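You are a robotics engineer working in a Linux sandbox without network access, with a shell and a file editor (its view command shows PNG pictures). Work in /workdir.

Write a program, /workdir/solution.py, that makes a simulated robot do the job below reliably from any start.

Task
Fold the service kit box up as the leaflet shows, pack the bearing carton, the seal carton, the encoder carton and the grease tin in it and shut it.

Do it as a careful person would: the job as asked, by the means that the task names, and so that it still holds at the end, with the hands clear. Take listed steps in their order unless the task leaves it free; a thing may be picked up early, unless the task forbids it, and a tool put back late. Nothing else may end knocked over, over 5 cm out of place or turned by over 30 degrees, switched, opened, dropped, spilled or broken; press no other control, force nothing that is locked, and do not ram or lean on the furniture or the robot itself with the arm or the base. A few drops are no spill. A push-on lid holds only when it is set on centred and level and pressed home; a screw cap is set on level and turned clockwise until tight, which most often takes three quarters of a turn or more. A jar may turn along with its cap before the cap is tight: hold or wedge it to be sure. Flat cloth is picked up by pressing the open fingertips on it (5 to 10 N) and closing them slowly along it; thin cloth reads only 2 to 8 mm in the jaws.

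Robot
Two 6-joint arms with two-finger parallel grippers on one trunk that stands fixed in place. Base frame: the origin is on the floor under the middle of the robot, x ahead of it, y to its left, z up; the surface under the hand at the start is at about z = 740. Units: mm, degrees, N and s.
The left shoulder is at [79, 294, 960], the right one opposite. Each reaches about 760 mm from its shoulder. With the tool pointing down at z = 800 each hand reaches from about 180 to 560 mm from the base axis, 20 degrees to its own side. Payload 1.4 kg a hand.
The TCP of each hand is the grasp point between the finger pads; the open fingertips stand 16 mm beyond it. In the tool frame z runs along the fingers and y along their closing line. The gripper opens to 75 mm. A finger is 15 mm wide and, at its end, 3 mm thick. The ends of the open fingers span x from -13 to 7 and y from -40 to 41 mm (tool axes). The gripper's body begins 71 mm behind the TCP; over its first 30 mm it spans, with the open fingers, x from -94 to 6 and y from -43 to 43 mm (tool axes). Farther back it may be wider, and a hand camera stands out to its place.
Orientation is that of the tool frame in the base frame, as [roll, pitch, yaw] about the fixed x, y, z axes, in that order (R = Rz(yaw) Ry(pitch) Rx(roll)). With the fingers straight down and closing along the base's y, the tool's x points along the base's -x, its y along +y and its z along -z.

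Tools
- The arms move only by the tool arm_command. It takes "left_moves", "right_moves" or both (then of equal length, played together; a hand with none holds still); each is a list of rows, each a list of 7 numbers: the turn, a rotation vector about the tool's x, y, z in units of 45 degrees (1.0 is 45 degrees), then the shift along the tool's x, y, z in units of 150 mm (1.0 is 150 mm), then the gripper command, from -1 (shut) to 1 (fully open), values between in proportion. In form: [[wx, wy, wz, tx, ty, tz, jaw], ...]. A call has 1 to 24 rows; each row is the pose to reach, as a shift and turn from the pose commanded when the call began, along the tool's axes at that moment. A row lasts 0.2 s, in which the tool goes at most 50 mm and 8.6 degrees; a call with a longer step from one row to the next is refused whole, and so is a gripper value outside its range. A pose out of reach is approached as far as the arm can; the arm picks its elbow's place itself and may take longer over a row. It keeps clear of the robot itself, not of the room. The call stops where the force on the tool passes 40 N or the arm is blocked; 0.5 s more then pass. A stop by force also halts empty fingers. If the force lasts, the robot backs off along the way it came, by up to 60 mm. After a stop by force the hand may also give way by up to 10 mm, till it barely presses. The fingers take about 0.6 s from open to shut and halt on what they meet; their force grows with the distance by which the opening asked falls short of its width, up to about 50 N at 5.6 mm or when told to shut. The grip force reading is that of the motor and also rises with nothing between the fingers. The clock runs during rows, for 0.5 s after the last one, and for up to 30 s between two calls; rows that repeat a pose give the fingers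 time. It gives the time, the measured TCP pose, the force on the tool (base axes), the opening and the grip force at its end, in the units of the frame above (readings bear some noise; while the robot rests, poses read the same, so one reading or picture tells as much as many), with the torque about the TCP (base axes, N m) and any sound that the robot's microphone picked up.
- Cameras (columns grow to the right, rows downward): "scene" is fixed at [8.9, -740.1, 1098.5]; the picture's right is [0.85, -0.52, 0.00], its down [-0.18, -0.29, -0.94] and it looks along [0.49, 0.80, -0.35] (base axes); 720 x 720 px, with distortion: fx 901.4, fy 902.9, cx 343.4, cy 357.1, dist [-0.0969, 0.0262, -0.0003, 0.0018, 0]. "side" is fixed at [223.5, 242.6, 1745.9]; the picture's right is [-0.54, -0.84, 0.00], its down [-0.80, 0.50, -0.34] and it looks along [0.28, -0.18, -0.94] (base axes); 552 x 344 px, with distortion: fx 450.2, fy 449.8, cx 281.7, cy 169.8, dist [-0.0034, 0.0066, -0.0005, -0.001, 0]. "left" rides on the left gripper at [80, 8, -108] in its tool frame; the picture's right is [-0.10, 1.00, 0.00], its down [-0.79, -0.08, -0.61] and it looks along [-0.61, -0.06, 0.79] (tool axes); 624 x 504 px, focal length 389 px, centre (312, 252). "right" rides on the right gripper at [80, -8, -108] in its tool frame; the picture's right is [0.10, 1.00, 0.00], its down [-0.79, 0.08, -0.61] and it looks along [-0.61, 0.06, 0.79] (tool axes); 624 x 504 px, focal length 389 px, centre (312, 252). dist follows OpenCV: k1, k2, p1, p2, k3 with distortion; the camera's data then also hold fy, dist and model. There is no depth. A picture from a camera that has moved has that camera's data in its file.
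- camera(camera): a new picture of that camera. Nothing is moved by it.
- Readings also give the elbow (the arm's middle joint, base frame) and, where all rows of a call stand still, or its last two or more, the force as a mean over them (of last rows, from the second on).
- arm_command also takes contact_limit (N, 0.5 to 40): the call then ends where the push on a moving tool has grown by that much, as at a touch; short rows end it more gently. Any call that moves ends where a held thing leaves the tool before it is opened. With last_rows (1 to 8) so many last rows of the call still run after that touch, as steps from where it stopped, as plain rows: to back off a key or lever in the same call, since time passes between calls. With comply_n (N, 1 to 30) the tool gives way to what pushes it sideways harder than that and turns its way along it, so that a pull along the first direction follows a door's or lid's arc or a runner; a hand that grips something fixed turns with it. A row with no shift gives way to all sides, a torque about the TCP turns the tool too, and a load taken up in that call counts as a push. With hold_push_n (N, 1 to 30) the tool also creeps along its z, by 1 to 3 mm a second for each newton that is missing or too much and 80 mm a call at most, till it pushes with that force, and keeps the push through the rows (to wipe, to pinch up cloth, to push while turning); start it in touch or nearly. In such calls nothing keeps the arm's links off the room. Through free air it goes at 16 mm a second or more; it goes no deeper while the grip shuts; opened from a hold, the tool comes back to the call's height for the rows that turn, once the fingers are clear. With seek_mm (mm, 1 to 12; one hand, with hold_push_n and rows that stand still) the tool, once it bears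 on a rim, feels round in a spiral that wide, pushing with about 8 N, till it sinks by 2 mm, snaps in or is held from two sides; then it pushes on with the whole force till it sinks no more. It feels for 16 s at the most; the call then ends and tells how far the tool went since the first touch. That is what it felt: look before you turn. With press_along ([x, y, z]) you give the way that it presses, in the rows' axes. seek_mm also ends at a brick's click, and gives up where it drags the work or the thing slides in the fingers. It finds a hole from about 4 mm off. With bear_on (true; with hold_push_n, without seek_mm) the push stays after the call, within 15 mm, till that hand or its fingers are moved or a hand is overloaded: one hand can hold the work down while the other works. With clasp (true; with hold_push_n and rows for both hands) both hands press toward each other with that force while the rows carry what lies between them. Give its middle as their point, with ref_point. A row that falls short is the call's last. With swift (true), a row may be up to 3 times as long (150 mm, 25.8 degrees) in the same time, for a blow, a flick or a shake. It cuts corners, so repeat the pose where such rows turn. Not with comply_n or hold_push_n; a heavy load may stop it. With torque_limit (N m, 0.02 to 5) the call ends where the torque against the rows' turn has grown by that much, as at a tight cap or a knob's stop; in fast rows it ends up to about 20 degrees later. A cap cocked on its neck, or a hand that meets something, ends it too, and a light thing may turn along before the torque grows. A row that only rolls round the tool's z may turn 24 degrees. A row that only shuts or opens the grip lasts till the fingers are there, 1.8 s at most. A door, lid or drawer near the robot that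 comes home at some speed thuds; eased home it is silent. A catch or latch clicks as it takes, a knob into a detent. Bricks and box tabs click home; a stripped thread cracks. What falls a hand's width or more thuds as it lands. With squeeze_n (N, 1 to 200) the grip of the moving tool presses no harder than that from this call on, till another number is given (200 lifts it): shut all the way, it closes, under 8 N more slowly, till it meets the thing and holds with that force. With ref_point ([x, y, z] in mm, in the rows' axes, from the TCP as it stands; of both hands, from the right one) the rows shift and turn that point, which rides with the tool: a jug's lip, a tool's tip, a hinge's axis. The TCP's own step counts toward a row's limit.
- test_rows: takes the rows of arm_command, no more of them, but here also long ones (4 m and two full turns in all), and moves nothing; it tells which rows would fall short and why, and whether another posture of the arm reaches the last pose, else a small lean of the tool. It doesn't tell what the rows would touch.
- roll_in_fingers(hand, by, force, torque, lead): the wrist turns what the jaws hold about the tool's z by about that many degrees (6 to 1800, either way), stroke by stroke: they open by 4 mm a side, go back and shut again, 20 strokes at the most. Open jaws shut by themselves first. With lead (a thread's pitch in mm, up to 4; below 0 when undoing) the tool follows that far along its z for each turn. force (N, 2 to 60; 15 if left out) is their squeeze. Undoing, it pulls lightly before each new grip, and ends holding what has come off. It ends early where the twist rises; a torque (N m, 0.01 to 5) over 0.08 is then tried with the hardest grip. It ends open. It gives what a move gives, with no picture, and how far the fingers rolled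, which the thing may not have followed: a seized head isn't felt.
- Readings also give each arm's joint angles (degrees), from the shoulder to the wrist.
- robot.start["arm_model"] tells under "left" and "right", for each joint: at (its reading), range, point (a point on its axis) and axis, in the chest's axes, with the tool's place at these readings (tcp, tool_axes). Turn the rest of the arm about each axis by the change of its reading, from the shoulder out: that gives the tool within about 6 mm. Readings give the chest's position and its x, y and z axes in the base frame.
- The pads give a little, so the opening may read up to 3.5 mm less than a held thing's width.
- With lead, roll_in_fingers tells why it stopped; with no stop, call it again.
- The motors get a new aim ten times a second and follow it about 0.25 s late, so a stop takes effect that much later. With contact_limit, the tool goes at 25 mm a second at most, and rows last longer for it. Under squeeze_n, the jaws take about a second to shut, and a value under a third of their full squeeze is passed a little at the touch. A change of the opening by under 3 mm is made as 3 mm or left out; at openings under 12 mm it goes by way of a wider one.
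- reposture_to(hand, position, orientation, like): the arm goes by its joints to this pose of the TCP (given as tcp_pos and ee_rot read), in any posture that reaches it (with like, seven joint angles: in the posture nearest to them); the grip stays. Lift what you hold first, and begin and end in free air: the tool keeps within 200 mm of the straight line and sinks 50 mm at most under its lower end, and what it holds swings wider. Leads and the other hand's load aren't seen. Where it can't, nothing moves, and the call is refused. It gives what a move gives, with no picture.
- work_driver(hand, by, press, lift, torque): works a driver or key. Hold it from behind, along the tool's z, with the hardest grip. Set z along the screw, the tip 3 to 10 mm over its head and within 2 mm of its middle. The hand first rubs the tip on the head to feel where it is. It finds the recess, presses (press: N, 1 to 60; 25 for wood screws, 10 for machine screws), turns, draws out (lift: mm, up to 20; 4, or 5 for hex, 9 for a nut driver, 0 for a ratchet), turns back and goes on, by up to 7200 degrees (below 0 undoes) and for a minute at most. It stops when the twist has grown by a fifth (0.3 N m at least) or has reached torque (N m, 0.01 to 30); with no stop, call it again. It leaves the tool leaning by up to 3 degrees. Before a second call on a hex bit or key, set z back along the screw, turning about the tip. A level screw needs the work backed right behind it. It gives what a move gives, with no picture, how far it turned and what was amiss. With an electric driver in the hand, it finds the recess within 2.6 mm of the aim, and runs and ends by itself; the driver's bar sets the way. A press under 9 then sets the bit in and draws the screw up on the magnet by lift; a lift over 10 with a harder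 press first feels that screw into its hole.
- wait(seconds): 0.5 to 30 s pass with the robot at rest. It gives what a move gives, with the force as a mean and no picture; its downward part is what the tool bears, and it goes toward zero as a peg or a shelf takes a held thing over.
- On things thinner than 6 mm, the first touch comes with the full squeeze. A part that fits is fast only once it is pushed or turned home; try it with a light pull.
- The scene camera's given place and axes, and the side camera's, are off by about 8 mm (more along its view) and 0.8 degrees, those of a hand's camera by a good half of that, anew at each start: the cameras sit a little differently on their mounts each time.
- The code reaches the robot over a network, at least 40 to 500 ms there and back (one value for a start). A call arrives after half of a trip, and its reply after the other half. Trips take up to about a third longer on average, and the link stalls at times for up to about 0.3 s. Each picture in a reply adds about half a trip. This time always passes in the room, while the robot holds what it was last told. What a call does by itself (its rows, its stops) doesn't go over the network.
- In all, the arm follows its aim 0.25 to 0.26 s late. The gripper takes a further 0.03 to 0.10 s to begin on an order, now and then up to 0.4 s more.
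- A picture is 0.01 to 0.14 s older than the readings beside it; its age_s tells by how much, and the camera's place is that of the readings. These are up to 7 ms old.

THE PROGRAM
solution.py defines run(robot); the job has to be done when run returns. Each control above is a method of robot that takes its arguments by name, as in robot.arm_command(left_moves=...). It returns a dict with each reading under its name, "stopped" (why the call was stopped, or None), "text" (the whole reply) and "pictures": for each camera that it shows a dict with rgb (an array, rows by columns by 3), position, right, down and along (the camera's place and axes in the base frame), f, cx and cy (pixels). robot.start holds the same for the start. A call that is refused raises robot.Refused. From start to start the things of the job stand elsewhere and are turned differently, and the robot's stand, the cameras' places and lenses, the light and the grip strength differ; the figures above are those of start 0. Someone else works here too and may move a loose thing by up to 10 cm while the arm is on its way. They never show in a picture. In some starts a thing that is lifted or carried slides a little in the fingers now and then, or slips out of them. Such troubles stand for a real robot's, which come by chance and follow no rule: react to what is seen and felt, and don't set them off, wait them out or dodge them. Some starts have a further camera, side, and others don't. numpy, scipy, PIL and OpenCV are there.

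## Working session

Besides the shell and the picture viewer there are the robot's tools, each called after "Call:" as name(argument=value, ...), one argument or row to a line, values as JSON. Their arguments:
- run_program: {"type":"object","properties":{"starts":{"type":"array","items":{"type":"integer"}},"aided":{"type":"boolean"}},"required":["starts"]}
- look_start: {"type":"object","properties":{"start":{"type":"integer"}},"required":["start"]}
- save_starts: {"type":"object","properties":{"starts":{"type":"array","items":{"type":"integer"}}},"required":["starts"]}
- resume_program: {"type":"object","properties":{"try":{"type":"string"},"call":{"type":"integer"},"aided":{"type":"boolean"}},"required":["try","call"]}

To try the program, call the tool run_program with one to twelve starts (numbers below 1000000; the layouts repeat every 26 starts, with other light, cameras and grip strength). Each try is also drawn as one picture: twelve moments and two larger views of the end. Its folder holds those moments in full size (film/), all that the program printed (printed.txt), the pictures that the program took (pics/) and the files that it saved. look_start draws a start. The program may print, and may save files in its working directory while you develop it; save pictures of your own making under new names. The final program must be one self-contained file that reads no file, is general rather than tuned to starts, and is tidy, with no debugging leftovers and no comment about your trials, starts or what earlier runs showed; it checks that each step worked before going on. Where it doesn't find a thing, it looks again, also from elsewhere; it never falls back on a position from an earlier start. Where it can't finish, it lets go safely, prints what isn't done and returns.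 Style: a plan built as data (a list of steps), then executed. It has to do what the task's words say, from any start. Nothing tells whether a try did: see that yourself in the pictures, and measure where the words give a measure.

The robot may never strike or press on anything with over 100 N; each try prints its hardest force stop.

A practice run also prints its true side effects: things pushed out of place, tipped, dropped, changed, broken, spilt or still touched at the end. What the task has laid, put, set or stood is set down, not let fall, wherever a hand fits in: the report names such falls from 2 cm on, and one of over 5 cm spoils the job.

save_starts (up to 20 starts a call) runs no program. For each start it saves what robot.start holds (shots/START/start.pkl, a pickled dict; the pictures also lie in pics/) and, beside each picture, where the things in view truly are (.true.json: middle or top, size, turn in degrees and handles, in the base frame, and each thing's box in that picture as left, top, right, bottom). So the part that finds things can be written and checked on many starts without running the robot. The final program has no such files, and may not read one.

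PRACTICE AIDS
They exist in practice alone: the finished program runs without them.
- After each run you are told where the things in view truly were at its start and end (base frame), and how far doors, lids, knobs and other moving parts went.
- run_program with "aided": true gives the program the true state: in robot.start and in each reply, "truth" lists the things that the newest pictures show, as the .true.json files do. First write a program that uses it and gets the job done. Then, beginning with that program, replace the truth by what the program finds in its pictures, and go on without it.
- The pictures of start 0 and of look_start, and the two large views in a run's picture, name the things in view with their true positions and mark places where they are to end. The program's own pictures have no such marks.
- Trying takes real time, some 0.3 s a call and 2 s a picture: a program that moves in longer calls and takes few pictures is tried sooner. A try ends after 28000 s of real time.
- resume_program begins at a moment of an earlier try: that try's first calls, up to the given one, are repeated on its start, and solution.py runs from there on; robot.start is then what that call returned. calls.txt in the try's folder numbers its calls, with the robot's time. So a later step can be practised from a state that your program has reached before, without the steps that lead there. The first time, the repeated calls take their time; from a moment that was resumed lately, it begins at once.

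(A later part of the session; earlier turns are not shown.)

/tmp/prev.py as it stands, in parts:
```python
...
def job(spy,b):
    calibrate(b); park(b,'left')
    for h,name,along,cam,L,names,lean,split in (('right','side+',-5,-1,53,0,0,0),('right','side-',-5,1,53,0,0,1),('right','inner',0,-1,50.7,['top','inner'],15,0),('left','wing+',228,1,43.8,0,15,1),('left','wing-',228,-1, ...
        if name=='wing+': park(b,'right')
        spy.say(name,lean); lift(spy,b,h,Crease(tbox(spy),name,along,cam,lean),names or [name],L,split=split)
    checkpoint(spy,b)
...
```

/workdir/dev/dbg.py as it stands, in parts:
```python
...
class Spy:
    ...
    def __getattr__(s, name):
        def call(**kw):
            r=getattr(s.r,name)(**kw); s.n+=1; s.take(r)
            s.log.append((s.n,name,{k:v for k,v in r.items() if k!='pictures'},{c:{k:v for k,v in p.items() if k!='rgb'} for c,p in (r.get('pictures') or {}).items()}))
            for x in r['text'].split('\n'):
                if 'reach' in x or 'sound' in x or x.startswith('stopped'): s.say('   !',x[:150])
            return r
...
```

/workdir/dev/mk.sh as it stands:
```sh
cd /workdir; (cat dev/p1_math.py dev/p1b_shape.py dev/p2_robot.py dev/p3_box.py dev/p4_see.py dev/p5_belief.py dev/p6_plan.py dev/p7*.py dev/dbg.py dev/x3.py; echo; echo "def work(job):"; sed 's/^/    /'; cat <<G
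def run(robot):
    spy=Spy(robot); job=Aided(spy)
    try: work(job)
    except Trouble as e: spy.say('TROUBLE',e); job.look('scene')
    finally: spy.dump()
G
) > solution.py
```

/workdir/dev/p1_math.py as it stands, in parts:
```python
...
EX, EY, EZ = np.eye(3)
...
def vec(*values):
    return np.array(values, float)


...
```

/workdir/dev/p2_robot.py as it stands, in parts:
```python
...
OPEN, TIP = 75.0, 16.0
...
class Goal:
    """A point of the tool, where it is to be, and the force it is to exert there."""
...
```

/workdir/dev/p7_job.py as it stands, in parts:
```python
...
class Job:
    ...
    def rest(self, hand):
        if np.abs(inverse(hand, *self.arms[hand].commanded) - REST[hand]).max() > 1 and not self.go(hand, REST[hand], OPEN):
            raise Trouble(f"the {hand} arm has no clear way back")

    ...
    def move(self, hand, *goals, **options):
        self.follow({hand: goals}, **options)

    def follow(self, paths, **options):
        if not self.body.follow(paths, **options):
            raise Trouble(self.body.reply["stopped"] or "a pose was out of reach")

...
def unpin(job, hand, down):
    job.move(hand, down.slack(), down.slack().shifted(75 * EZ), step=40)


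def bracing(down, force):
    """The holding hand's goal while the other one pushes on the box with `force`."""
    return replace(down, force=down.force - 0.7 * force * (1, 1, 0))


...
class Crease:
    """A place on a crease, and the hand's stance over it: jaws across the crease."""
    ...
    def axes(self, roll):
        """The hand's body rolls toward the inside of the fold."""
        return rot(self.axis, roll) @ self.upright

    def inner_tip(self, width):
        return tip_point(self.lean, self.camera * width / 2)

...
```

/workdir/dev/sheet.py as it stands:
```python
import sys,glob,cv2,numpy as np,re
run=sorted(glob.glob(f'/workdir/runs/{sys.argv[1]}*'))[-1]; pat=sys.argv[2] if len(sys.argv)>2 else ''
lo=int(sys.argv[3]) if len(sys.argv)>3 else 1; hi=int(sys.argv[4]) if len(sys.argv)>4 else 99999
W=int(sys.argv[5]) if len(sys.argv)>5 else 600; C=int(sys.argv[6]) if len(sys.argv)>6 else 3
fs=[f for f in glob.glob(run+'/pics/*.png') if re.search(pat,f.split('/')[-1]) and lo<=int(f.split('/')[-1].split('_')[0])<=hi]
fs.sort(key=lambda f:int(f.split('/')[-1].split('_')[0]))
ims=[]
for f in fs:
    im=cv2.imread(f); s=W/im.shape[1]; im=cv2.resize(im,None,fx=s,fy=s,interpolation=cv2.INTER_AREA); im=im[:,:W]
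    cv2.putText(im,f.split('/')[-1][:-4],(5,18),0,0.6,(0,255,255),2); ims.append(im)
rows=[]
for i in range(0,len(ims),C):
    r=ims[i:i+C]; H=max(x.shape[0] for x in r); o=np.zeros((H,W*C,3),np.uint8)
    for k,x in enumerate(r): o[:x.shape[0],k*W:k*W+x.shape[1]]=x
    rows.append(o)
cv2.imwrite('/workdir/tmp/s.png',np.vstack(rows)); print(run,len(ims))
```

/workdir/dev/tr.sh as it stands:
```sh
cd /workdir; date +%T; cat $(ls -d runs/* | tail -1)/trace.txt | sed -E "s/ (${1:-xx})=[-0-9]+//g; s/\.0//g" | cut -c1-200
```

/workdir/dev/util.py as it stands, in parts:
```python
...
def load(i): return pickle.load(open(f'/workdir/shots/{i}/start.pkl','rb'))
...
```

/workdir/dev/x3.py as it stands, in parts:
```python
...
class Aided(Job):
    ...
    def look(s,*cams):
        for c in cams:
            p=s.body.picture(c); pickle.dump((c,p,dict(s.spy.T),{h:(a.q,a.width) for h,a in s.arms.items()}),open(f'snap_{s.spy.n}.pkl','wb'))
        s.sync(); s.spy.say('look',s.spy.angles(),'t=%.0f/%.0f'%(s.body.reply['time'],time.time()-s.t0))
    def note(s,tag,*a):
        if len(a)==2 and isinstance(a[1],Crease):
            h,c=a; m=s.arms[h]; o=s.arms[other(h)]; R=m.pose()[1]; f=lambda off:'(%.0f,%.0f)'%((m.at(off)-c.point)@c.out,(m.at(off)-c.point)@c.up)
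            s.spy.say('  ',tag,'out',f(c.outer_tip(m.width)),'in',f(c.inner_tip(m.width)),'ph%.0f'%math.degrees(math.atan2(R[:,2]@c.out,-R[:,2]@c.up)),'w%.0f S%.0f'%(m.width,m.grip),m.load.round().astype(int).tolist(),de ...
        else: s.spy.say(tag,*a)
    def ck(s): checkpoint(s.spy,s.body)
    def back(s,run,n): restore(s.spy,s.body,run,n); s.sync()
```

View /workdir/tmp/a.png

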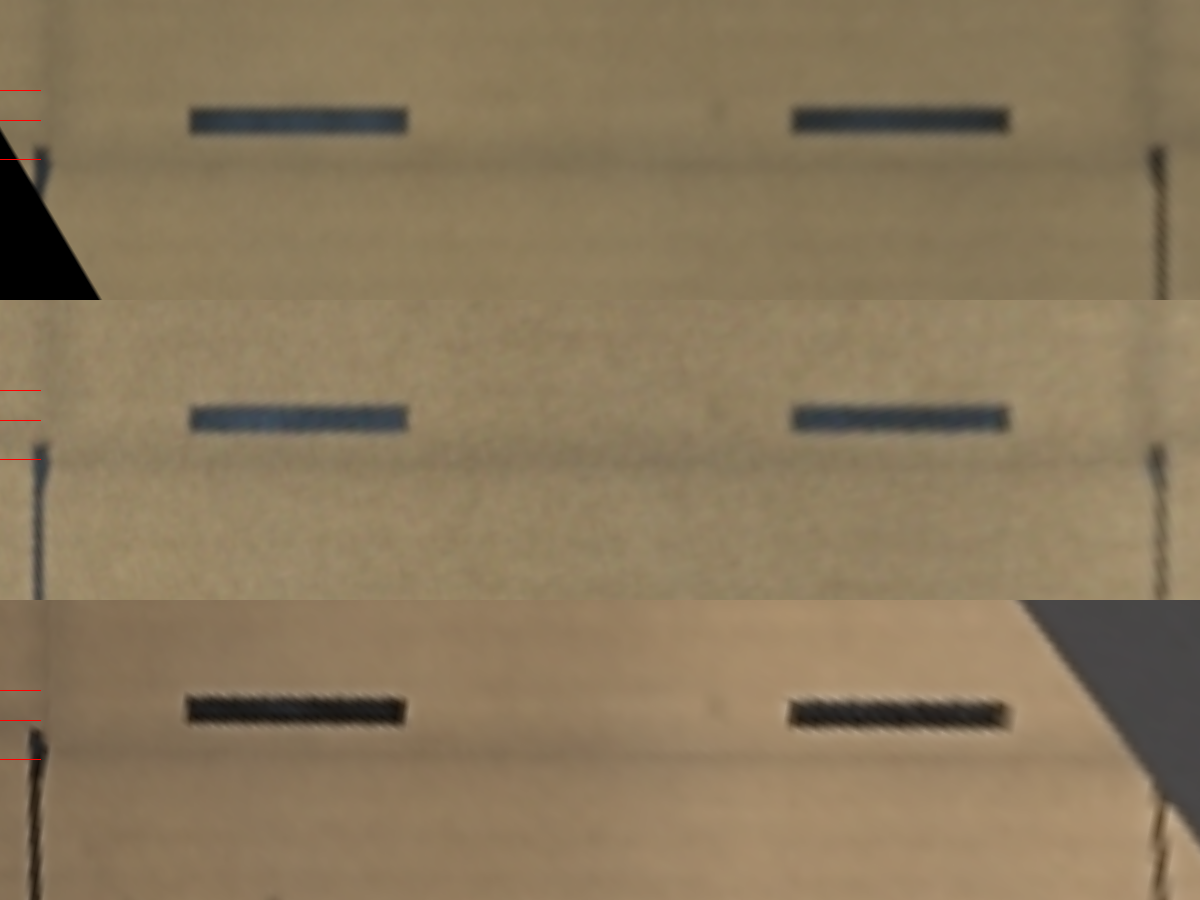

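```bash
cd /workdir; cat > tmp/body.txt <<'E'
job.back('041',184)
hand='right'; arm=job.arms[hand]; box=job.box; crease=Crease(box,'front',0,1,32)
down=replace(job.arms['left'].goal,force=-22*EZ)
def at(high,push,press=0,width=24): return Goal(crease.point+high*EZ-8.5*crease.out,crease.axes(0),width,crease.inner_tip(width),push*crease.out-press*EZ)
job.move(hand,replace(at(12,0),jaw=24),hold=2); job.note('open',hand,crease)
for push,press in ((6,0),(10,2),(13,4),(16,6),(19,9),(12,8),(0,0)):
    g=at(14,push,press)
    job.follow({hand:[g],'left':[bracing(down,g.force)]},hold=6); job.note('p%d'%push,hand,crease)
job.ck()
E
bash dev/mk.sh < tmp/body.txt
```

```text
(no output)
```

Call:
resume_program(
  try="041_start17",
  call=184,
  aided=true,
)

```text
start 17: the program ran to its end; ended at 350 s after 6 calls; force stops 0; side effects: sk box is still touched; sk box inner is still touched; picture: runs/042_start17/film.png
truly, at the start (base frame, mm): service kit box middle [391.0, -77.0, 741.0], turned 0.0 degrees; bearing carton middle [302.0, -438.0, 748.0], turned 109.0 degrees; service kit box inside top [391.0, -75.0, 743.0], turned 0.0 degrees; seal carton middle [438.0, -441.0, 748.0], turned -105.0 degrees; encoder carton middle [551.0, 367.0, 749.0], turned 67.0 degrees; grease tin middle [265.0, 311.0, 749.0], turned 45.0 degrees; service kit box left back ear middle [273.0, 31.0, 741.0], turned to 0.0 degrees (shut 90.0, open 0.0); service kit box left lid wing middle [284.0, 138.0, 741.0], turned to 0.0 degrees (shut 90.0, open 0.0); service kit box back wall middle [391.0, 31.0, 741.0], turned to -0.0 degrees (shut 90.0, open 0.0); service kit box left side middle [272.0, -76.0, 741.0], turned to 0.0 degrees (shut 90.0, open 0.0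); service kit box lid middle [391.0, 134.0, 741.0], turned to 0.0 degrees (shut 90.0, open 0.0); service kit box left front ear middle [272.0, -184.0, 741.0], turned to -0.0 degrees (shut 90.0, open 0.0); service kit box front wall middle [390.0, -185.0, 741.0], turned to -0.0 degrees (shut 90.0, open 0.0); service kit box wall top middle [390.0, -215.0, 741.0], turned to -0.0 degrees (shut 90.0, open 0.0); service kit box inner wall middle [390.0, -244.0, 741.0], turned to -0.0 degrees (shut 90.0, open 0.0); service kit box lid flap middle [391.0, 233.0, 741.0], turned to 0.0 degrees (shut 90.0, open 0.0)
truly, at the end (base frame, mm): service kit box middle [392.0, -80.0, 741.0], turned 5.0 degrees; bearing carton middle [302.0, -438.0, 748.0], turned 109.0 degrees; service kit box inside top [392.0, -78.0, 743.0], turned 5.0 degrees; seal carton middle [438.0, -441.0, 748.0], turned -105.0 degrees; encoder carton middle [551.0, 367.0, 749.0], turned 67.0 degrees; service kit box front wall middle [400.0, -161.0, 768.0], turned to 89.8 degrees (shut 90.0, open 0.0); service kit box inner wall middle [399.0, -154.0, 770.0], turned to 106.9 degrees (shut 90.0, open 0.0); service kit box wall top middle [400.0, -158.0, 796.0], turned to 72.0 degrees (shut 90.0, open 0.0); service kit box right back ear middle [448.0, 9.0, 769.0], turned to 79.0 degrees (shut 90.0, open 0.0); service kit box left front ear middle [337.0, -164.0, 769.0], turned to 89.6 degrees (shut 90.0, open 0.0); service kit box back wall middle [383.0, 28.0, 741.0], turned to 0.0 degrees (shut 90.0, open 0.0); service kit box right side middle [484.0, -71.0, 768.0], turned to 88.4 degrees (shut 90.0, open 0.0); service kit box left back ear middle [322.0, -2.0, 769.0], turned to 79.5 degrees (shut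 90.0, open 0.0); service kit box left side middle [301.0, -88.0, 768.0], turned to 88.4 degrees (shut 90.0, open 0.0); service kit box lid middle [373.0, 131.0, 741.0], turned to -0.0 degrees (shut 90.0, open 0.0); service kit box right lid wing middle [480.0, 144.0, 742.0], turned to 0.2 degrees (shut 90.0, open 0.0)
truly, parts that move: service kit box left back ear turns from 90 (shut) to 0 (open) degrees: 0 at the start, 0 to 79.6 on the way, 79.5 at the end; service kit box left lid wing turns from 90 (shut) to 0 (open) degrees: 0 at the start, 0 to 0 on the way, 0 at the end; service kit box back wall turns from 90 (shut) to 0 (open) degrees: -0 at the start, -0 to 0.2 on the way, 0 at the end; service kit box left side turns from 90 (shut) to 0 (open) degrees: 0 at the start, 0 to 88.4 on the way, 88.4 at the end; service kit box lid turns from 90 (shut) to 0 (open) degrees: 0 at the start, -0.2 to 0 on the way, -0 at the end; service kit box left front ear turns from 90 (shut) to 0 (open) degrees: -0 at the start, -0 to 90.1 on the way, 89.6 at the end; service kit box front wall turns from 90 (shut) to 0 (open) degrees: -0 at the start, -0 to 90.1 on the way, 89.8 at the end; service kit box wall top turns from 90 (shut) to 0 (open) degrees: -0 at the start, -0 to 72 on the way, 72 at the end
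```

```bash
cd /workdir; bash dev/tr.sh 'lbe|rbe'
```

```text
03:29:22
185    open out (15,8) in (-9,7) ph-0 w24 S1 [0, 2, 0] 6mm 1° | [2, -1, 19] ls=88 lfe=90 fw=90 wt=70 iw=107 rs=88 rfe=90 [392, -80, 741] 5
186    p6 out (18,8) in (-6,7) ph1 w24 S3 [-1, 7, -2] 29mm 7° | [1, -5, 21] ls=88 lfe=90 fw=90 wt=70 iw=108 rs=88 rfe=90 [392, -80, 741] 5
187    p10 out (20,8) in (-5,7) ph1 w24 S5 [-1, 10, 2] 50mm 11° | [2, -9, 22] ls=88 lfe=90 fw=90 wt=69 iw=109 rs=88 rfe=90 [392, -80, 741] 5
188    p13 out (22,7) in (-3,7) ph2 w25 S7 [-1, 14, 2] 67mm 15° | [0, -8, 22] ls=88 lfe=90 fw=90 wt=72 iw=108 rs=88 rfe=90 [392, -80, 741] 5
189    ! stopped in row 7 (left hand): the arm was blocked (hand on something outside); the commanded pose is now the measured one
189 TROUBLE stopped in row 7 (left hand): the arm was blocked (hand on something outside); the commanded pose is now the measured one
190 look ls=88 lfe=90 fw=90 wt=72 iw=107 rs=88 rfe=90 box [392, -80, 741] 5 0 t=350/7
```

```bash
cd /workdir; cat > tmp/body.txt <<'E'
job.back('041',184)
hand='right'; arm=job.arms[hand]; box=job.box
down=replace(job.arms['left'].goal,force=-20*EZ)
def at(u,lean,high,width,press=0):
    c=Crease(box,'front',u,1,lean)
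    return Goal(c.point+high*EZ-3.4*c.out,c.axes(0),width,vec(-5,0,TIP),-press*EZ)
crease=Crease(box,'front',0,1,0)
job.move(hand,at(0,32,14,15),hold=2); job.note('open',hand,crease)
job.move(hand,at(-20,0,22,15),at(-40,-30,32,15),turn=8,hold=1); job.note('lean',hand,crease)
job.look('scene')
job.move(hand,at(-40,-30,32,0),hold=6,squeeze_n=9); job.note('pinch',hand,crease)
for high,press in ((22,6),(16,12),(12,18),(12,24),(12,29)):
    job.move(hand,at(-40,-30,high,0,press),hold=3); job.note('p%d'%press,hand,crease)
job.look('scene')
job.ck()
job.move(hand,at(-40,-30,25,40),at(-40,-30,80,40)); job.look('scene')
E
bash dev/mk.sh < tmp/body.txt;  OMP_NUM_THREADS=1 python3 dev/fake.py 17 041 184
```

```text
194 CHECKPOINT 194
 0 s
```

Call:
resume_program(
  try="041_start17",
  call=184,
  aided=true,
)

```text
start 17: the program ran to its end; ended at 355 s after 12 calls; force stops 0; side effects: sk box is still touched; picture: runs/043_start17/film.png
truly, at the start (base frame, mm): service kit box middle [391.0, -77.0, 741.0], turned 0.0 degrees; bearing carton middle [302.0, -438.0, 748.0], turned 109.0 degrees; service kit box inside top [391.0, -75.0, 743.0], turned 0.0 degrees; seal carton middle [438.0, -441.0, 748.0], turned -105.0 degrees; encoder carton middle [551.0, 367.0, 749.0], turned 67.0 degrees; grease tin middle [265.0, 311.0, 749.0], turned 45.0 degrees; service kit box left back ear middle [273.0, 31.0, 741.0], turned to 0.0 degrees (shut 90.0, open 0.0); service kit box left lid wing middle [284.0, 138.0, 741.0], turned to 0.0 degrees (shut 90.0, open 0.0); service kit box back wall middle [391.0, 31.0, 741.0], turned to -0.0 degrees (shut 90.0, open 0.0); service kit box left side middle [272.0, -76.0, 741.0], turned to 0.0 degrees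 (shut 90.0, open 0.0); service kit box lid middle [391.0, 134.0, 741.0], turned to 0.0 degrees (shut 90.0, open 0.0); service kit box left front ear middle [272.0, -184.0, 741.0], turned to -0.0 degrees (shut 90.0, open 0.0); service kit box front wall middle [390.0, -185.0, 741.0], turned to -0.0 degrees (shut 90.0, open 0.0); service kit box wall top middle [390.0, -215.0, 741.0], turned to -0.0 degrees (shut 90.0, open 0.0); service kit box inner wall middle [390.0, -244.0, 741.0], turned to -0.0 degrees (shut 90.0, open 0.0); service kit box lid flap middle [391.0, 233.0, 741.0], turned to 0.0 degrees (shut 90.0, open 0.0)
truly, at the end (base frame, mm): service kit box middle [392.0, -80.0, 741.0], turned 5.0 degrees; bearing carton middle [302.0, -438.0, 748.0], turned 109.0 degrees; service kit box inside top [392.0, -78.0, 743.0], turned 5.0 degrees; seal carton middle [438.0, -441.0, 748.0], turned -105.0 degrees; encoder carton middle [551.0, 367.0, 749.0], turned 67.0 degrees; grease tin middle [265.0, 311.0, 749.0], turned 45.0 degrees; service kit box wall top middle [399.0, -158.0, 795.0], turned to 80.5 degrees (shut 90.0, open 0.0); service kit box inner wall middle [399.0, -154.0, 770.0], turned to 98.6 degrees (shut 90.0, open 0.0); service kit box front wall middle [399.0, -161.0, 768.0], turned to 89.5 degrees (shut 90.0, open 0.0); service kit box right back ear middle [448.0, 9.0, 769.0], turned to 79.0 degrees (shut 90.0, open 0.0); service kit box left front ear middle [337.0, -164.0, 769.0], turned to 89.6 degrees (shut 90.0, open 0.0); service kit box back wall middle [383.0, 28.0, 742.0], turned to 0.3 degrees (shut 90.0, open 0.0); service kit box right side middle [484.0, -72.0, 768.0], turned to 88.8 degrees (shut 90.0, open 0.0); service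 kit box left back ear middle [322.0, -2.0, 769.0], turned to 79.6 degrees (shut 90.0, open 0.0); service kit box left side middle [301.0, -88.0, 768.0], turned to 88.9 degrees (shut 90.0, open 0.0); service kit box lid middle [374.0, 130.0, 742.0], turned to -0.3 degrees (shut 90.0, open 0.0)
truly, parts that move: service kit box left back ear turns from 90 (shut) to 0 (open) degrees: 0 at the start, 0 to 79.6 on the way, 79.6 at the end; service kit box left lid wing turns from 90 (shut) to 0 (open) degrees: 0 at the start, 0 to 0 on the way, 0 at the end; service kit box back wall turns from 90 (shut) to 0 (open) degrees: -0 at the start, -0 to 0.3 on the way, 0.3 at the end; service kit box left side turns from 90 (shut) to 0 (open) degrees: 0 at the start, 0 to 88.9 on the way, 88.9 at the end; service kit box lid turns from 90 (shut) to 0 (open) degrees: 0 at the start, -0.3 to 0 on the way, -0.3 at the end; service kit box left front ear turns from 90 (shut) to 0 (open) degrees: -0 at the start, -0 to 89.7 on the way, 89.6 at the end; service kit box front wall turns from 90 (shut) to 0 (open) degrees: -0 at the start, -0 to 90 on the way, 89.5 at the end; service kit box wall top turns from 90 (shut) to 0 (open) degrees: -0 at the start, -0 to 80.5 on the way, 80.5 at the end
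```

```bash
cd /workdir; bash dev/tr.sh 'lbe|rbe'; python3 dev/sheet.py 043 scene 1 999 720 2
```

```text
03:30:40
185    open out (4,11) in (-11,11) ph-0 w15 S1 [2, 1, 0] 5mm 1° | [2, -1, 19] ls=88 lfe=90 fw=90 wt=70 iw=106 rs=88 rfe=90 [392, -80, 741] 5
186    lean out (3,26) in (-12,26) ph-0 w15 S1 [-1, 0, 0] 15mm 4° | [2, -2, 19] ls=88 lfe=90 fw=89 wt=68 iw=103 rs=88 rfe=90 [392, -80, 741] 5
187 look ls=88 lfe=90 fw=89 wt=68 iw=103 rs=88 rfe=90 box [392, -80, 741] 5 0 t=343/4
188    pinch out (2,26) in (-7,26) ph0 w9 S12 [-2, 0, 0] 15mm 4° | [2, -2, 19] ls=88 lfe=90 fw=90 wt=71 iw=110 rs=88 rfe=90 [392, -80, 741] 5
189    p6 out (3,26) in (-6,25) ph0 w9 S12 [-1, 1, 9] 19mm 3° | [2, -2, 19] ls=88 lfe=90 fw=90 wt=71 iw=109 rs=88 rfe=90 [392, -80, 741] 5
190    p12 out (3,25) in (-6,25) ph0 w9 S12 [-4, 0, 15] 38mm 2° | [2, -1, 20] ls=88 lfe=90 fw=90 wt=72 iw=108 rs=88 rfe=90 [392, -80, 741] 5
191    p18 out (3,23) in (-6,23) ph0 w9 S12 [-4, 0, 20] 56mm 2° | [2, -1, 19] ls=88 lfe=90 fw=90 wt=72 iw=108 rs=88 rfe=90 [392, -80, 741] 5
192    p24 out (3,22) in (-6,22) ph1 w9 S13 [-5, 0, 25] 70mm 3° | [2, -2, 20] ls=89 lfe=90 fw=90 wt=75 iw=105 rs=89 rfe=90 [392, -80, 741] 5
193    p29 out (3,21) in (-6,21) ph1 w9 S13 [-3, 2, 29] 82mm 4° | [3, -1, 19] ls=89 lfe=90 fw=90 wt=80 iw=100 rs=89 rfe=90 [392, -80, 741] 5
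194 look ls=89 lfe=90 fw=90 wt=80 iw=100 rs=89 rfe=90 box [392, -80, 741] 5 0 t=353/12
194 CHECKPOINT 194
196 look ls=89 lfe=90 fw=90 wt=80 iw=99 rs=89 rfe=90 box [392, -80, 741] 5 0 t=355/14
/workdir/runs/043_start17 3
```

View /workdir/tmp/s.png

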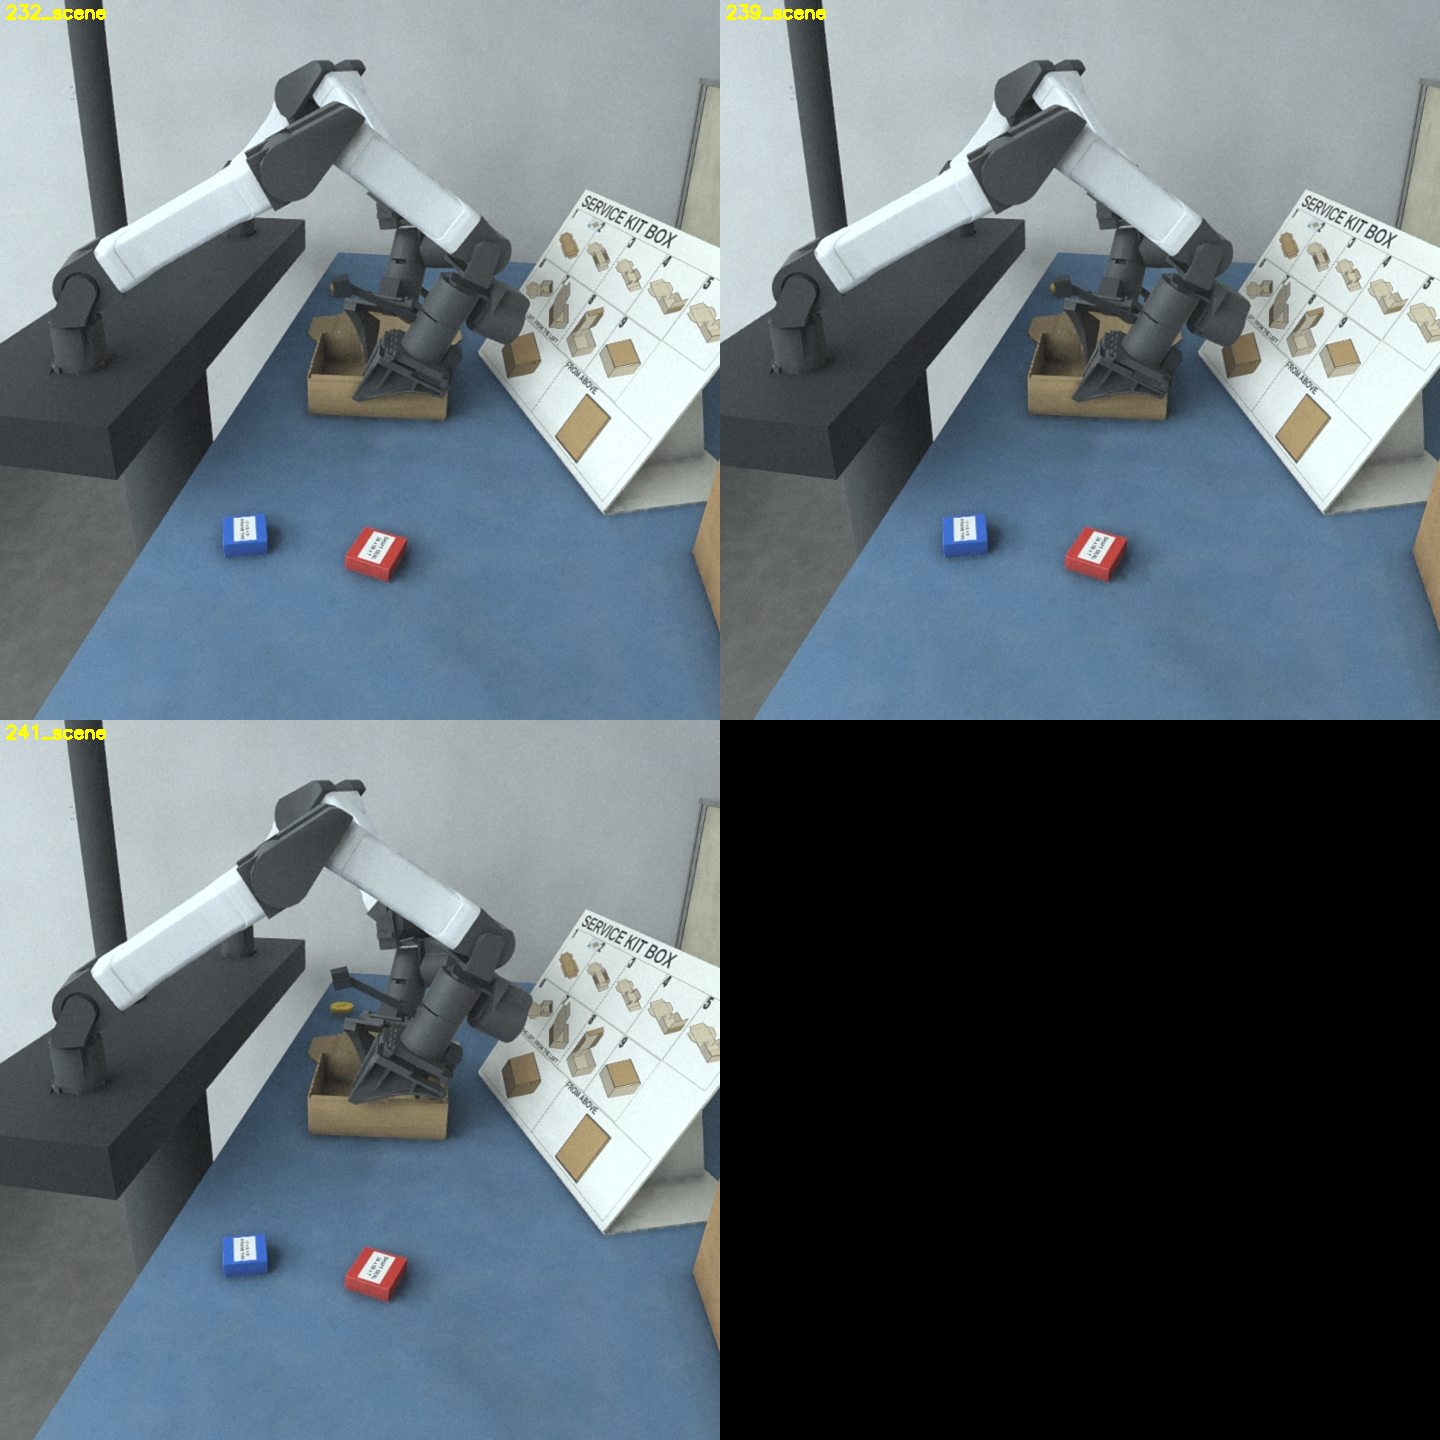

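```bash
cd /workdir; cat > tmp/body.txt <<'E'
job.back('043',194)
hand='right'; arm=job.arms[hand]; box=job.box
down=replace(job.arms['left'].goal,force=-20*EZ)
def at(u,lean,high,width,press=0):
    c=Crease(box,'front',u,1,lean)
    return Goal(c.point+high*EZ-3.4*c.out,c.axes(0),width,vec(-5,0,TIP),-press*EZ)
crease=Crease(box,'front',0,1,0)
for high,press in ((20,10),(20,20),(20,26),(20,31),(20,35)):
    job.move(hand,at(-40,-30,high,22,press),hold=3); job.note('p%d'%press,hand,crease)
job.move(hand,at(-40,-30,25,40),at(-40,-30,90,40)); job.note('off',hand,crease)
unpin(job,'left',down); job.rest('left'); job.rest('right')
job.look('scene','left','right')
job.ck()
E
bash dev/mk.sh < tmp/body.txt;  OMP_NUM_THREADS=1 python3 dev/fake.py 17 043 194
```

```text
206 CHECKPOINT 206
 0 s
```

Call:
resume_program(
  try="043_start17",
  call=194,
  aided=true,
)

```text
start 17: the program ran to its end; ended at 371 s after 12 calls; force stops 0; side effects: none; picture: runs/044_start17/film.png
truly, at the start (base frame, mm): service kit box middle [391.0, -77.0, 741.0], turned 0.0 degrees; bearing carton middle [302.0, -438.0, 748.0], turned 109.0 degrees; service kit box inside top [391.0, -75.0, 743.0], turned 0.0 degrees; seal carton middle [438.0, -441.0, 748.0], turned -105.0 degrees; encoder carton middle [551.0, 367.0, 749.0], turned 67.0 degrees; grease tin middle [265.0, 311.0, 749.0], turned 45.0 degrees; service kit box left back ear middle [273.0, 31.0, 741.0], turned to 0.0 degrees (shut 90.0, open 0.0); service kit box left lid wing middle [284.0, 138.0, 741.0], turned to 0.0 degrees (shut 90.0, open 0.0); service kit box back wall middle [391.0, 31.0, 741.0], turned to -0.0 degrees (shut 90.0, open 0.0); service kit box left side middle [272.0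, -76.0, 741.0], turned to 0.0 degrees (shut 90.0, open 0.0); service kit box lid middle [391.0, 134.0, 741.0], turned to 0.0 degrees (shut 90.0, open 0.0); service kit box left front ear middle [272.0, -184.0, 741.0], turned to -0.0 degrees (shut 90.0, open 0.0); service kit box front wall middle [390.0, -185.0, 741.0], turned to -0.0 degrees (shut 90.0, open 0.0); service kit box wall top middle [390.0, -215.0, 741.0], turned to -0.0 degrees (shut 90.0, open 0.0); service kit box inner wall middle [390.0, -244.0, 741.0], turned to -0.0 degrees (shut 90.0, open 0.0); service kit box lid flap middle [391.0, 233.0, 741.0], turned to 0.0 degrees (shut 90.0, open 0.0)
truly, at the end (base frame, mm): service kit box middle [392.0, -79.0, 741.0], turned 5.0 degrees; bearing carton middle [302.0, -438.0, 748.0], turned 109.0 degrees; service kit box inside top [392.0, -78.0, 743.0], turned 5.0 degrees; seal carton middle [438.0, -441.0, 748.0], turned -105.0 degrees; encoder carton middle [551.0, 367.0, 749.0], turned 67.0 degrees; grease tin middle [265.0, 311.0, 749.0], turned 45.0 degrees; service kit box wall top middle [399.0, -157.0, 795.0], turned to 80.6 degrees (shut 90.0, open 0.0); service kit box lid flap middle [364.0, 229.0, 742.0], turned to 0.1 degrees (shut 90.0, open 0.0); service kit box front wall middle [399.0, -161.0, 768.0], turned to 89.5 degrees (shut 90.0, open 0.0); service kit box inner wall middle [398.0, -154.0, 769.0], turned to 98.5 degrees (shut 90.0, open 0.0); service kit box lid middle [373.0, 131.0, 742.0], turned to -0.1 degrees (shut 90.0, open 0.0); service kit box left side middle [300.0, -88.0, 768.0], turned to 88.9 degrees (shut 90.0, open 0.0); service kit box left lid wing middle [265.0, 125.0, 742.0], turned to 0.1 degrees (shut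 90.0, open 0.0); service kit box right lid wing middle [479.0, 144.0, 742.0], turned to 0.2 degrees (shut 90.0, open 0.0); service kit box right side middle [483.0, -71.0, 768.0], turned to 88.9 degrees (shut 90.0, open 0.0); service kit box back wall middle [382.0, 29.0, 742.0], turned to 0.1 degrees (shut 90.0, open 0.0)
truly, parts that move: service kit box left back ear turns from 90 (shut) to 0 (open) degrees: 0 at the start, 0 to 79.6 on the way, 79.5 at the end; service kit box left lid wing turns from 90 (shut) to 0 (open) degrees: 0 at the start, 0 to 0.1 on the way, 0.1 at the end; service kit box back wall turns from 90 (shut) to 0 (open) degrees: -0 at the start, -0 to 0.3 on the way, 0.1 at the end; service kit box left side turns from 90 (shut) to 0 (open) degrees: 0 at the start, 0 to 88.9 on the way, 88.9 at the end; service kit box lid turns from 90 (shut) to 0 (open) degrees: 0 at the start, -0.3 to 0 on the way, -0.1 at the end; service kit box left front ear turns from 90 (shut) to 0 (open) degrees: -0 at the start, -0 to 89.9 on the way, 89.6 at the end; service kit box front wall turns from 90 (shut) to 0 (open) degrees: -0 at the start, -0 to 90.4 on the way, 89.5 at the end; service kit box wall top turns from 90 (shut) to 0 (open) degrees: -0 at the start, -0 to 81 on the way, 80.6 at the end
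```

```bash
cd /workdir; bash dev/tr.sh 'lbe|rbe'
```

```text
03:31:41
195    p10 out (13,25) in (-8,24) ph1 w21 S0 [1, 0, 12] 29mm 2° | [2, 0, 19] ls=89 lfe=90 fw=90 wt=81 iw=100 rs=89 rfe=90 [392, -80, 741] 5
196    p20 out (14,23) in (-7,22) ph1 w21 S0 [-1, 2, 20] 52mm 2° | [2, -2, 18] ls=89 lfe=90 fw=90 wt=81 iw=100 rs=89 rfe=90 [392, -80, 741] 5
197    p26 out (15,22) in (-7,22) ph1 w21 S0 [-9, -2, 24] 67mm 3° | [2, -2, 19] ls=89 lfe=90 fw=90 wt=81 iw=100 rs=89 rfe=90 [392, -80, 741] 5
198    p31 out (15,22) in (-7,21) ph1 w21 S0 [-6, 0, 27] 79mm 4° | [2, -2, 19] ls=89 lfe=90 fw=90 wt=81 iw=100 rs=89 rfe=90 [392, -80, 741] 5
199    p35 out (15,20) in (-7,19) ph2 w21 S0 [-6, -1, 31] 87mm 5° | [2, -1, 19] ls=89 lfe=90 fw=90 wt=81 iw=99 rs=89 rfe=90 [392, -80, 741] 5
200    off out (17,71) in (-23,70) ph1 w40 S0 [1, -1, 0] 10mm 3° | [2, -2, 19] ls=89 lfe=90 fw=90 wt=81 iw=98 rs=89 rfe=90 [392, -80, 741] 5
206 look ls=89 lfe=90 fw=90 wt=81 iw=98 rs=89 rfe=90 box [392, -79, 741] 5 0 t=370/10
206 CHECKPOINT 206
```

```bash
cd /workdir; python3 - <<'E'
import pickle,glob,re,collections
C=collections.Counter()
for f in sorted(glob.glob('runs/*/log.pkl')):
    try: L=pickle.load(open(f,'rb'))
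    except Exception as e: continue
    for n,name,r,p in L:
        for k in r: 
            if not re.match('left_|right_|chest|time|text|stopped|truth',k): C[('key',k)]+=1
        for l in r['text'].split('\n'):
            if not re.match(r'(left_|right_|chest|time)',l):
                key=re.sub(r'[-\d.]+','#',l)[:140]
                if key not in C: print(f[5:8],n,l[:200])
                C[key]+=1
print([k for k in C if k[0]=='key'])
E
```

```text
Traceback (most recent call last):
  File "<stdin>", line 6, in <module>
ValueError: not enough values to unpack (expected 4, got 3)
```

```bash
cd /workdir; python3 - <<'E'
import pickle,glob,re,collections
C=collections.Counter()
for f in sorted(glob.glob('runs/*/log.pkl')):
    try: L=pickle.load(open(f,'rb'))
    except Exception as e: continue
    for n,name,r,*p in L:
        for k in r: 
            if not re.match('left_|right_|chest|time|text|stopped|truth',k): C[('key',k)]+=1
        for l in r['text'].split('\n'):
            if not re.match(r'(left_|right_|chest|time)',l):
                key=re.sub(r'[-\d.]+','#',l)[:140]
                if key not in C: print(f[5:8],n,l[:200])
                C[key]+=1
print([k for k in C if k[0]=='key'])
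E
```

```text
004 1 left joints allow a turn about the tool's z of: [100.0, -140.0]
004 2 right joints allow a turn about the tool's z of: [90.0, -160.0]
004 3 taken
005 2 stopped in row 3 (left hand): the force on the tool changed by as much as was asked; the commanded pose now lies on the row's line, as far along as the tool got
005 5 stopped in row 7 (right hand): the force on the tool changed by as much as was asked; the commanded pose now lies on the row's line, as far along as the tool got
005 20 right hand out of reach, approached as far as the arm can: row 10 (row 10: the arm would meet the other arm; short by 5.0 mm and 0.0 degrees)
006 27 right hand out of reach, approached as far as the arm can: row 2 (row 2: the arm would meet the robot's body; short by 7.0 mm and 0.0 degrees)
006 30 right hand out of reach, approached as far as the arm can: row 6 (row 6: the arm can't take that pose from this posture; short by 7.0 mm and 2.0 degrees)
006 41 right hand out of reach, approached as far as the arm can: row 3 (row 3: joint 4 at its end (1 is at the shoulder); short by 16.0 mm and 0.0 degrees)
013 6 stops so far: 1, the hardest at 40 N
013 6 stopped in row 6 (right hand): the force on the tool passed its limit at 40 N (the readings are from after the stop); the commanded pose is now the measured one
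021 88 stops so far: 1
021 88 stopped in row 5 (right hand): the arm was blocked (hand on something outside); the commanded pose is now the measured one
024 58 stopped in row 4 (right hand): the arm was blocked; the commanded pose is now the measured one
028 13 left hand out of reach, approached as far as the arm can: row 6 (row 6: the arm would meet the other arm; short by 12.0 mm and 0.0 degrees)
028 18 the right forearm leant on something, up to 18 N
028 21 the left forearm leant on something, up to 20 N
030 3 left hand out of reach, approached as far as the arm can: row 6 (row 6: the arm would meet the robot's body; short by 13.0 mm and 2.0 degrees)
033 108 stopped in row 13 (left hand): the arm was blocked (hand on something outside); the commanded pose is now the measured one
034 138 stopped in row 5 (right hand): the held thing left the tool; the commanded pose is now the measured one
043 193 heard: click, click
[('key', "left joints allow a turn about the tool's z of"), ('key', "right joints allow a turn about the tool's z of"), ('key', 'taken'), ('key', 'right hand out of reach, approached as far as the arm can'), ('key', 'stops so far'), ('key', 'left hand out of reach, approached as far as the arm can'), ('key', 'the right forearm leant on something, up to 18 N'), ('key', 'the right forearm leant on something, up to 21 N'), ('key', 'the right forearm leant on something, up to 20 N'), ('key', 'the left forearm leant on something, up to 20 N'), ('key', 'the right forearm leant on something, up to 24 N'), ('key', 'the left forearm leant on something, up to 7 N'), ('key', 'heard')]
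```

```bash
cd /workdir; grep -H -E "=1(3[4-9]|[4-9][0-9])" runs/*/trace.txt | cut -c1-190 | sed 's/runs.//; s/_start17.trace.txt//' | head -60; sed -i "s/if 'reach' in x or 'sound' in x or x.startswith('stopped')/if 'reach' in x or 'heard' in x or 'leant' in x or x.startswith('stopped')/" dev/dbg.py
```

```text
031:26    roll out (-12,7) in (-40,-0) ph15 w29 S5 [-2, -1, 21] 87mm 14° | [1, 0, 0] rs=134 [391.0, -77.0, 741.0] 0.0
033:67 look ls=76 rs=78 box [392.0, -78.0, 742.0] 2.0 0 t=138/4
033:74 twisted 2.6 [ 0.  1. -0.] ls=76 rs=92 rfe=140 box [392.0, -78.0, 742.0] 2.0 0
033:77 look ls=76 rs=78 rfe=79 box [392.0, -78.0, 742.0] 2.0 0 t=157/14
033:82 look ls=76 rs=78 rfe=79 box [392.0, -78.0, 741.0] 2.0 0 t=167/19
033:87 twisted 2.2 [ 1.  1. -1.] ls=75 lfe=140 rs=78 rfe=79 box [392.0, -78.0, 741.0] 2.0 0
033:90 look ls=76 lfe=79 rs=78 rfe=79 box [392.0, -78.0, 741.0] 2.0 0 t=184/28
033:95 look ls=76 lfe=79 rs=78 rfe=79 box [392.0, -78.0, 741.0] 2.0 0 t=194/33
033:101 twisted 2.6 [-1.  1.  0.] ls=76 lfe=79 rs=92 rfe=79 rbe=140 box [392.0, -78.0, 742.0] 2.0 0
034:116 twisted 2.2 [-2.  1. -0.] lbe=141 ls=92 lfe=79 rs=78 rfe=79 rbe=79 box [388.0, -77.0, 742.0] 3.0 0
038:67 look ls=76 rs=78 box [392.0, -78.0, 742.0] 2.0 0 t=139/5
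038:75 twisted 2.6 [-1. -0. -2.] bw=-2 ls=76 rs=92 rfe=140 box [393.0, -78.0, 742.0] 2.0 0
038:78 look ls=76 rs=78 rfe=80 box [393.0, -78.0, 742.0] 2.0 0 t=179/27
038:83 look ls=76 rs=78 rfe=80 box [393.0, -78.0, 741.0] 2.0 0 t=189/32
038:93 twisted 2.2 [-0.  0. -1.] ls=75 lfe=140 rs=78 rfe=80 box [393.0, -78.0, 741.0] 2.0 0
```

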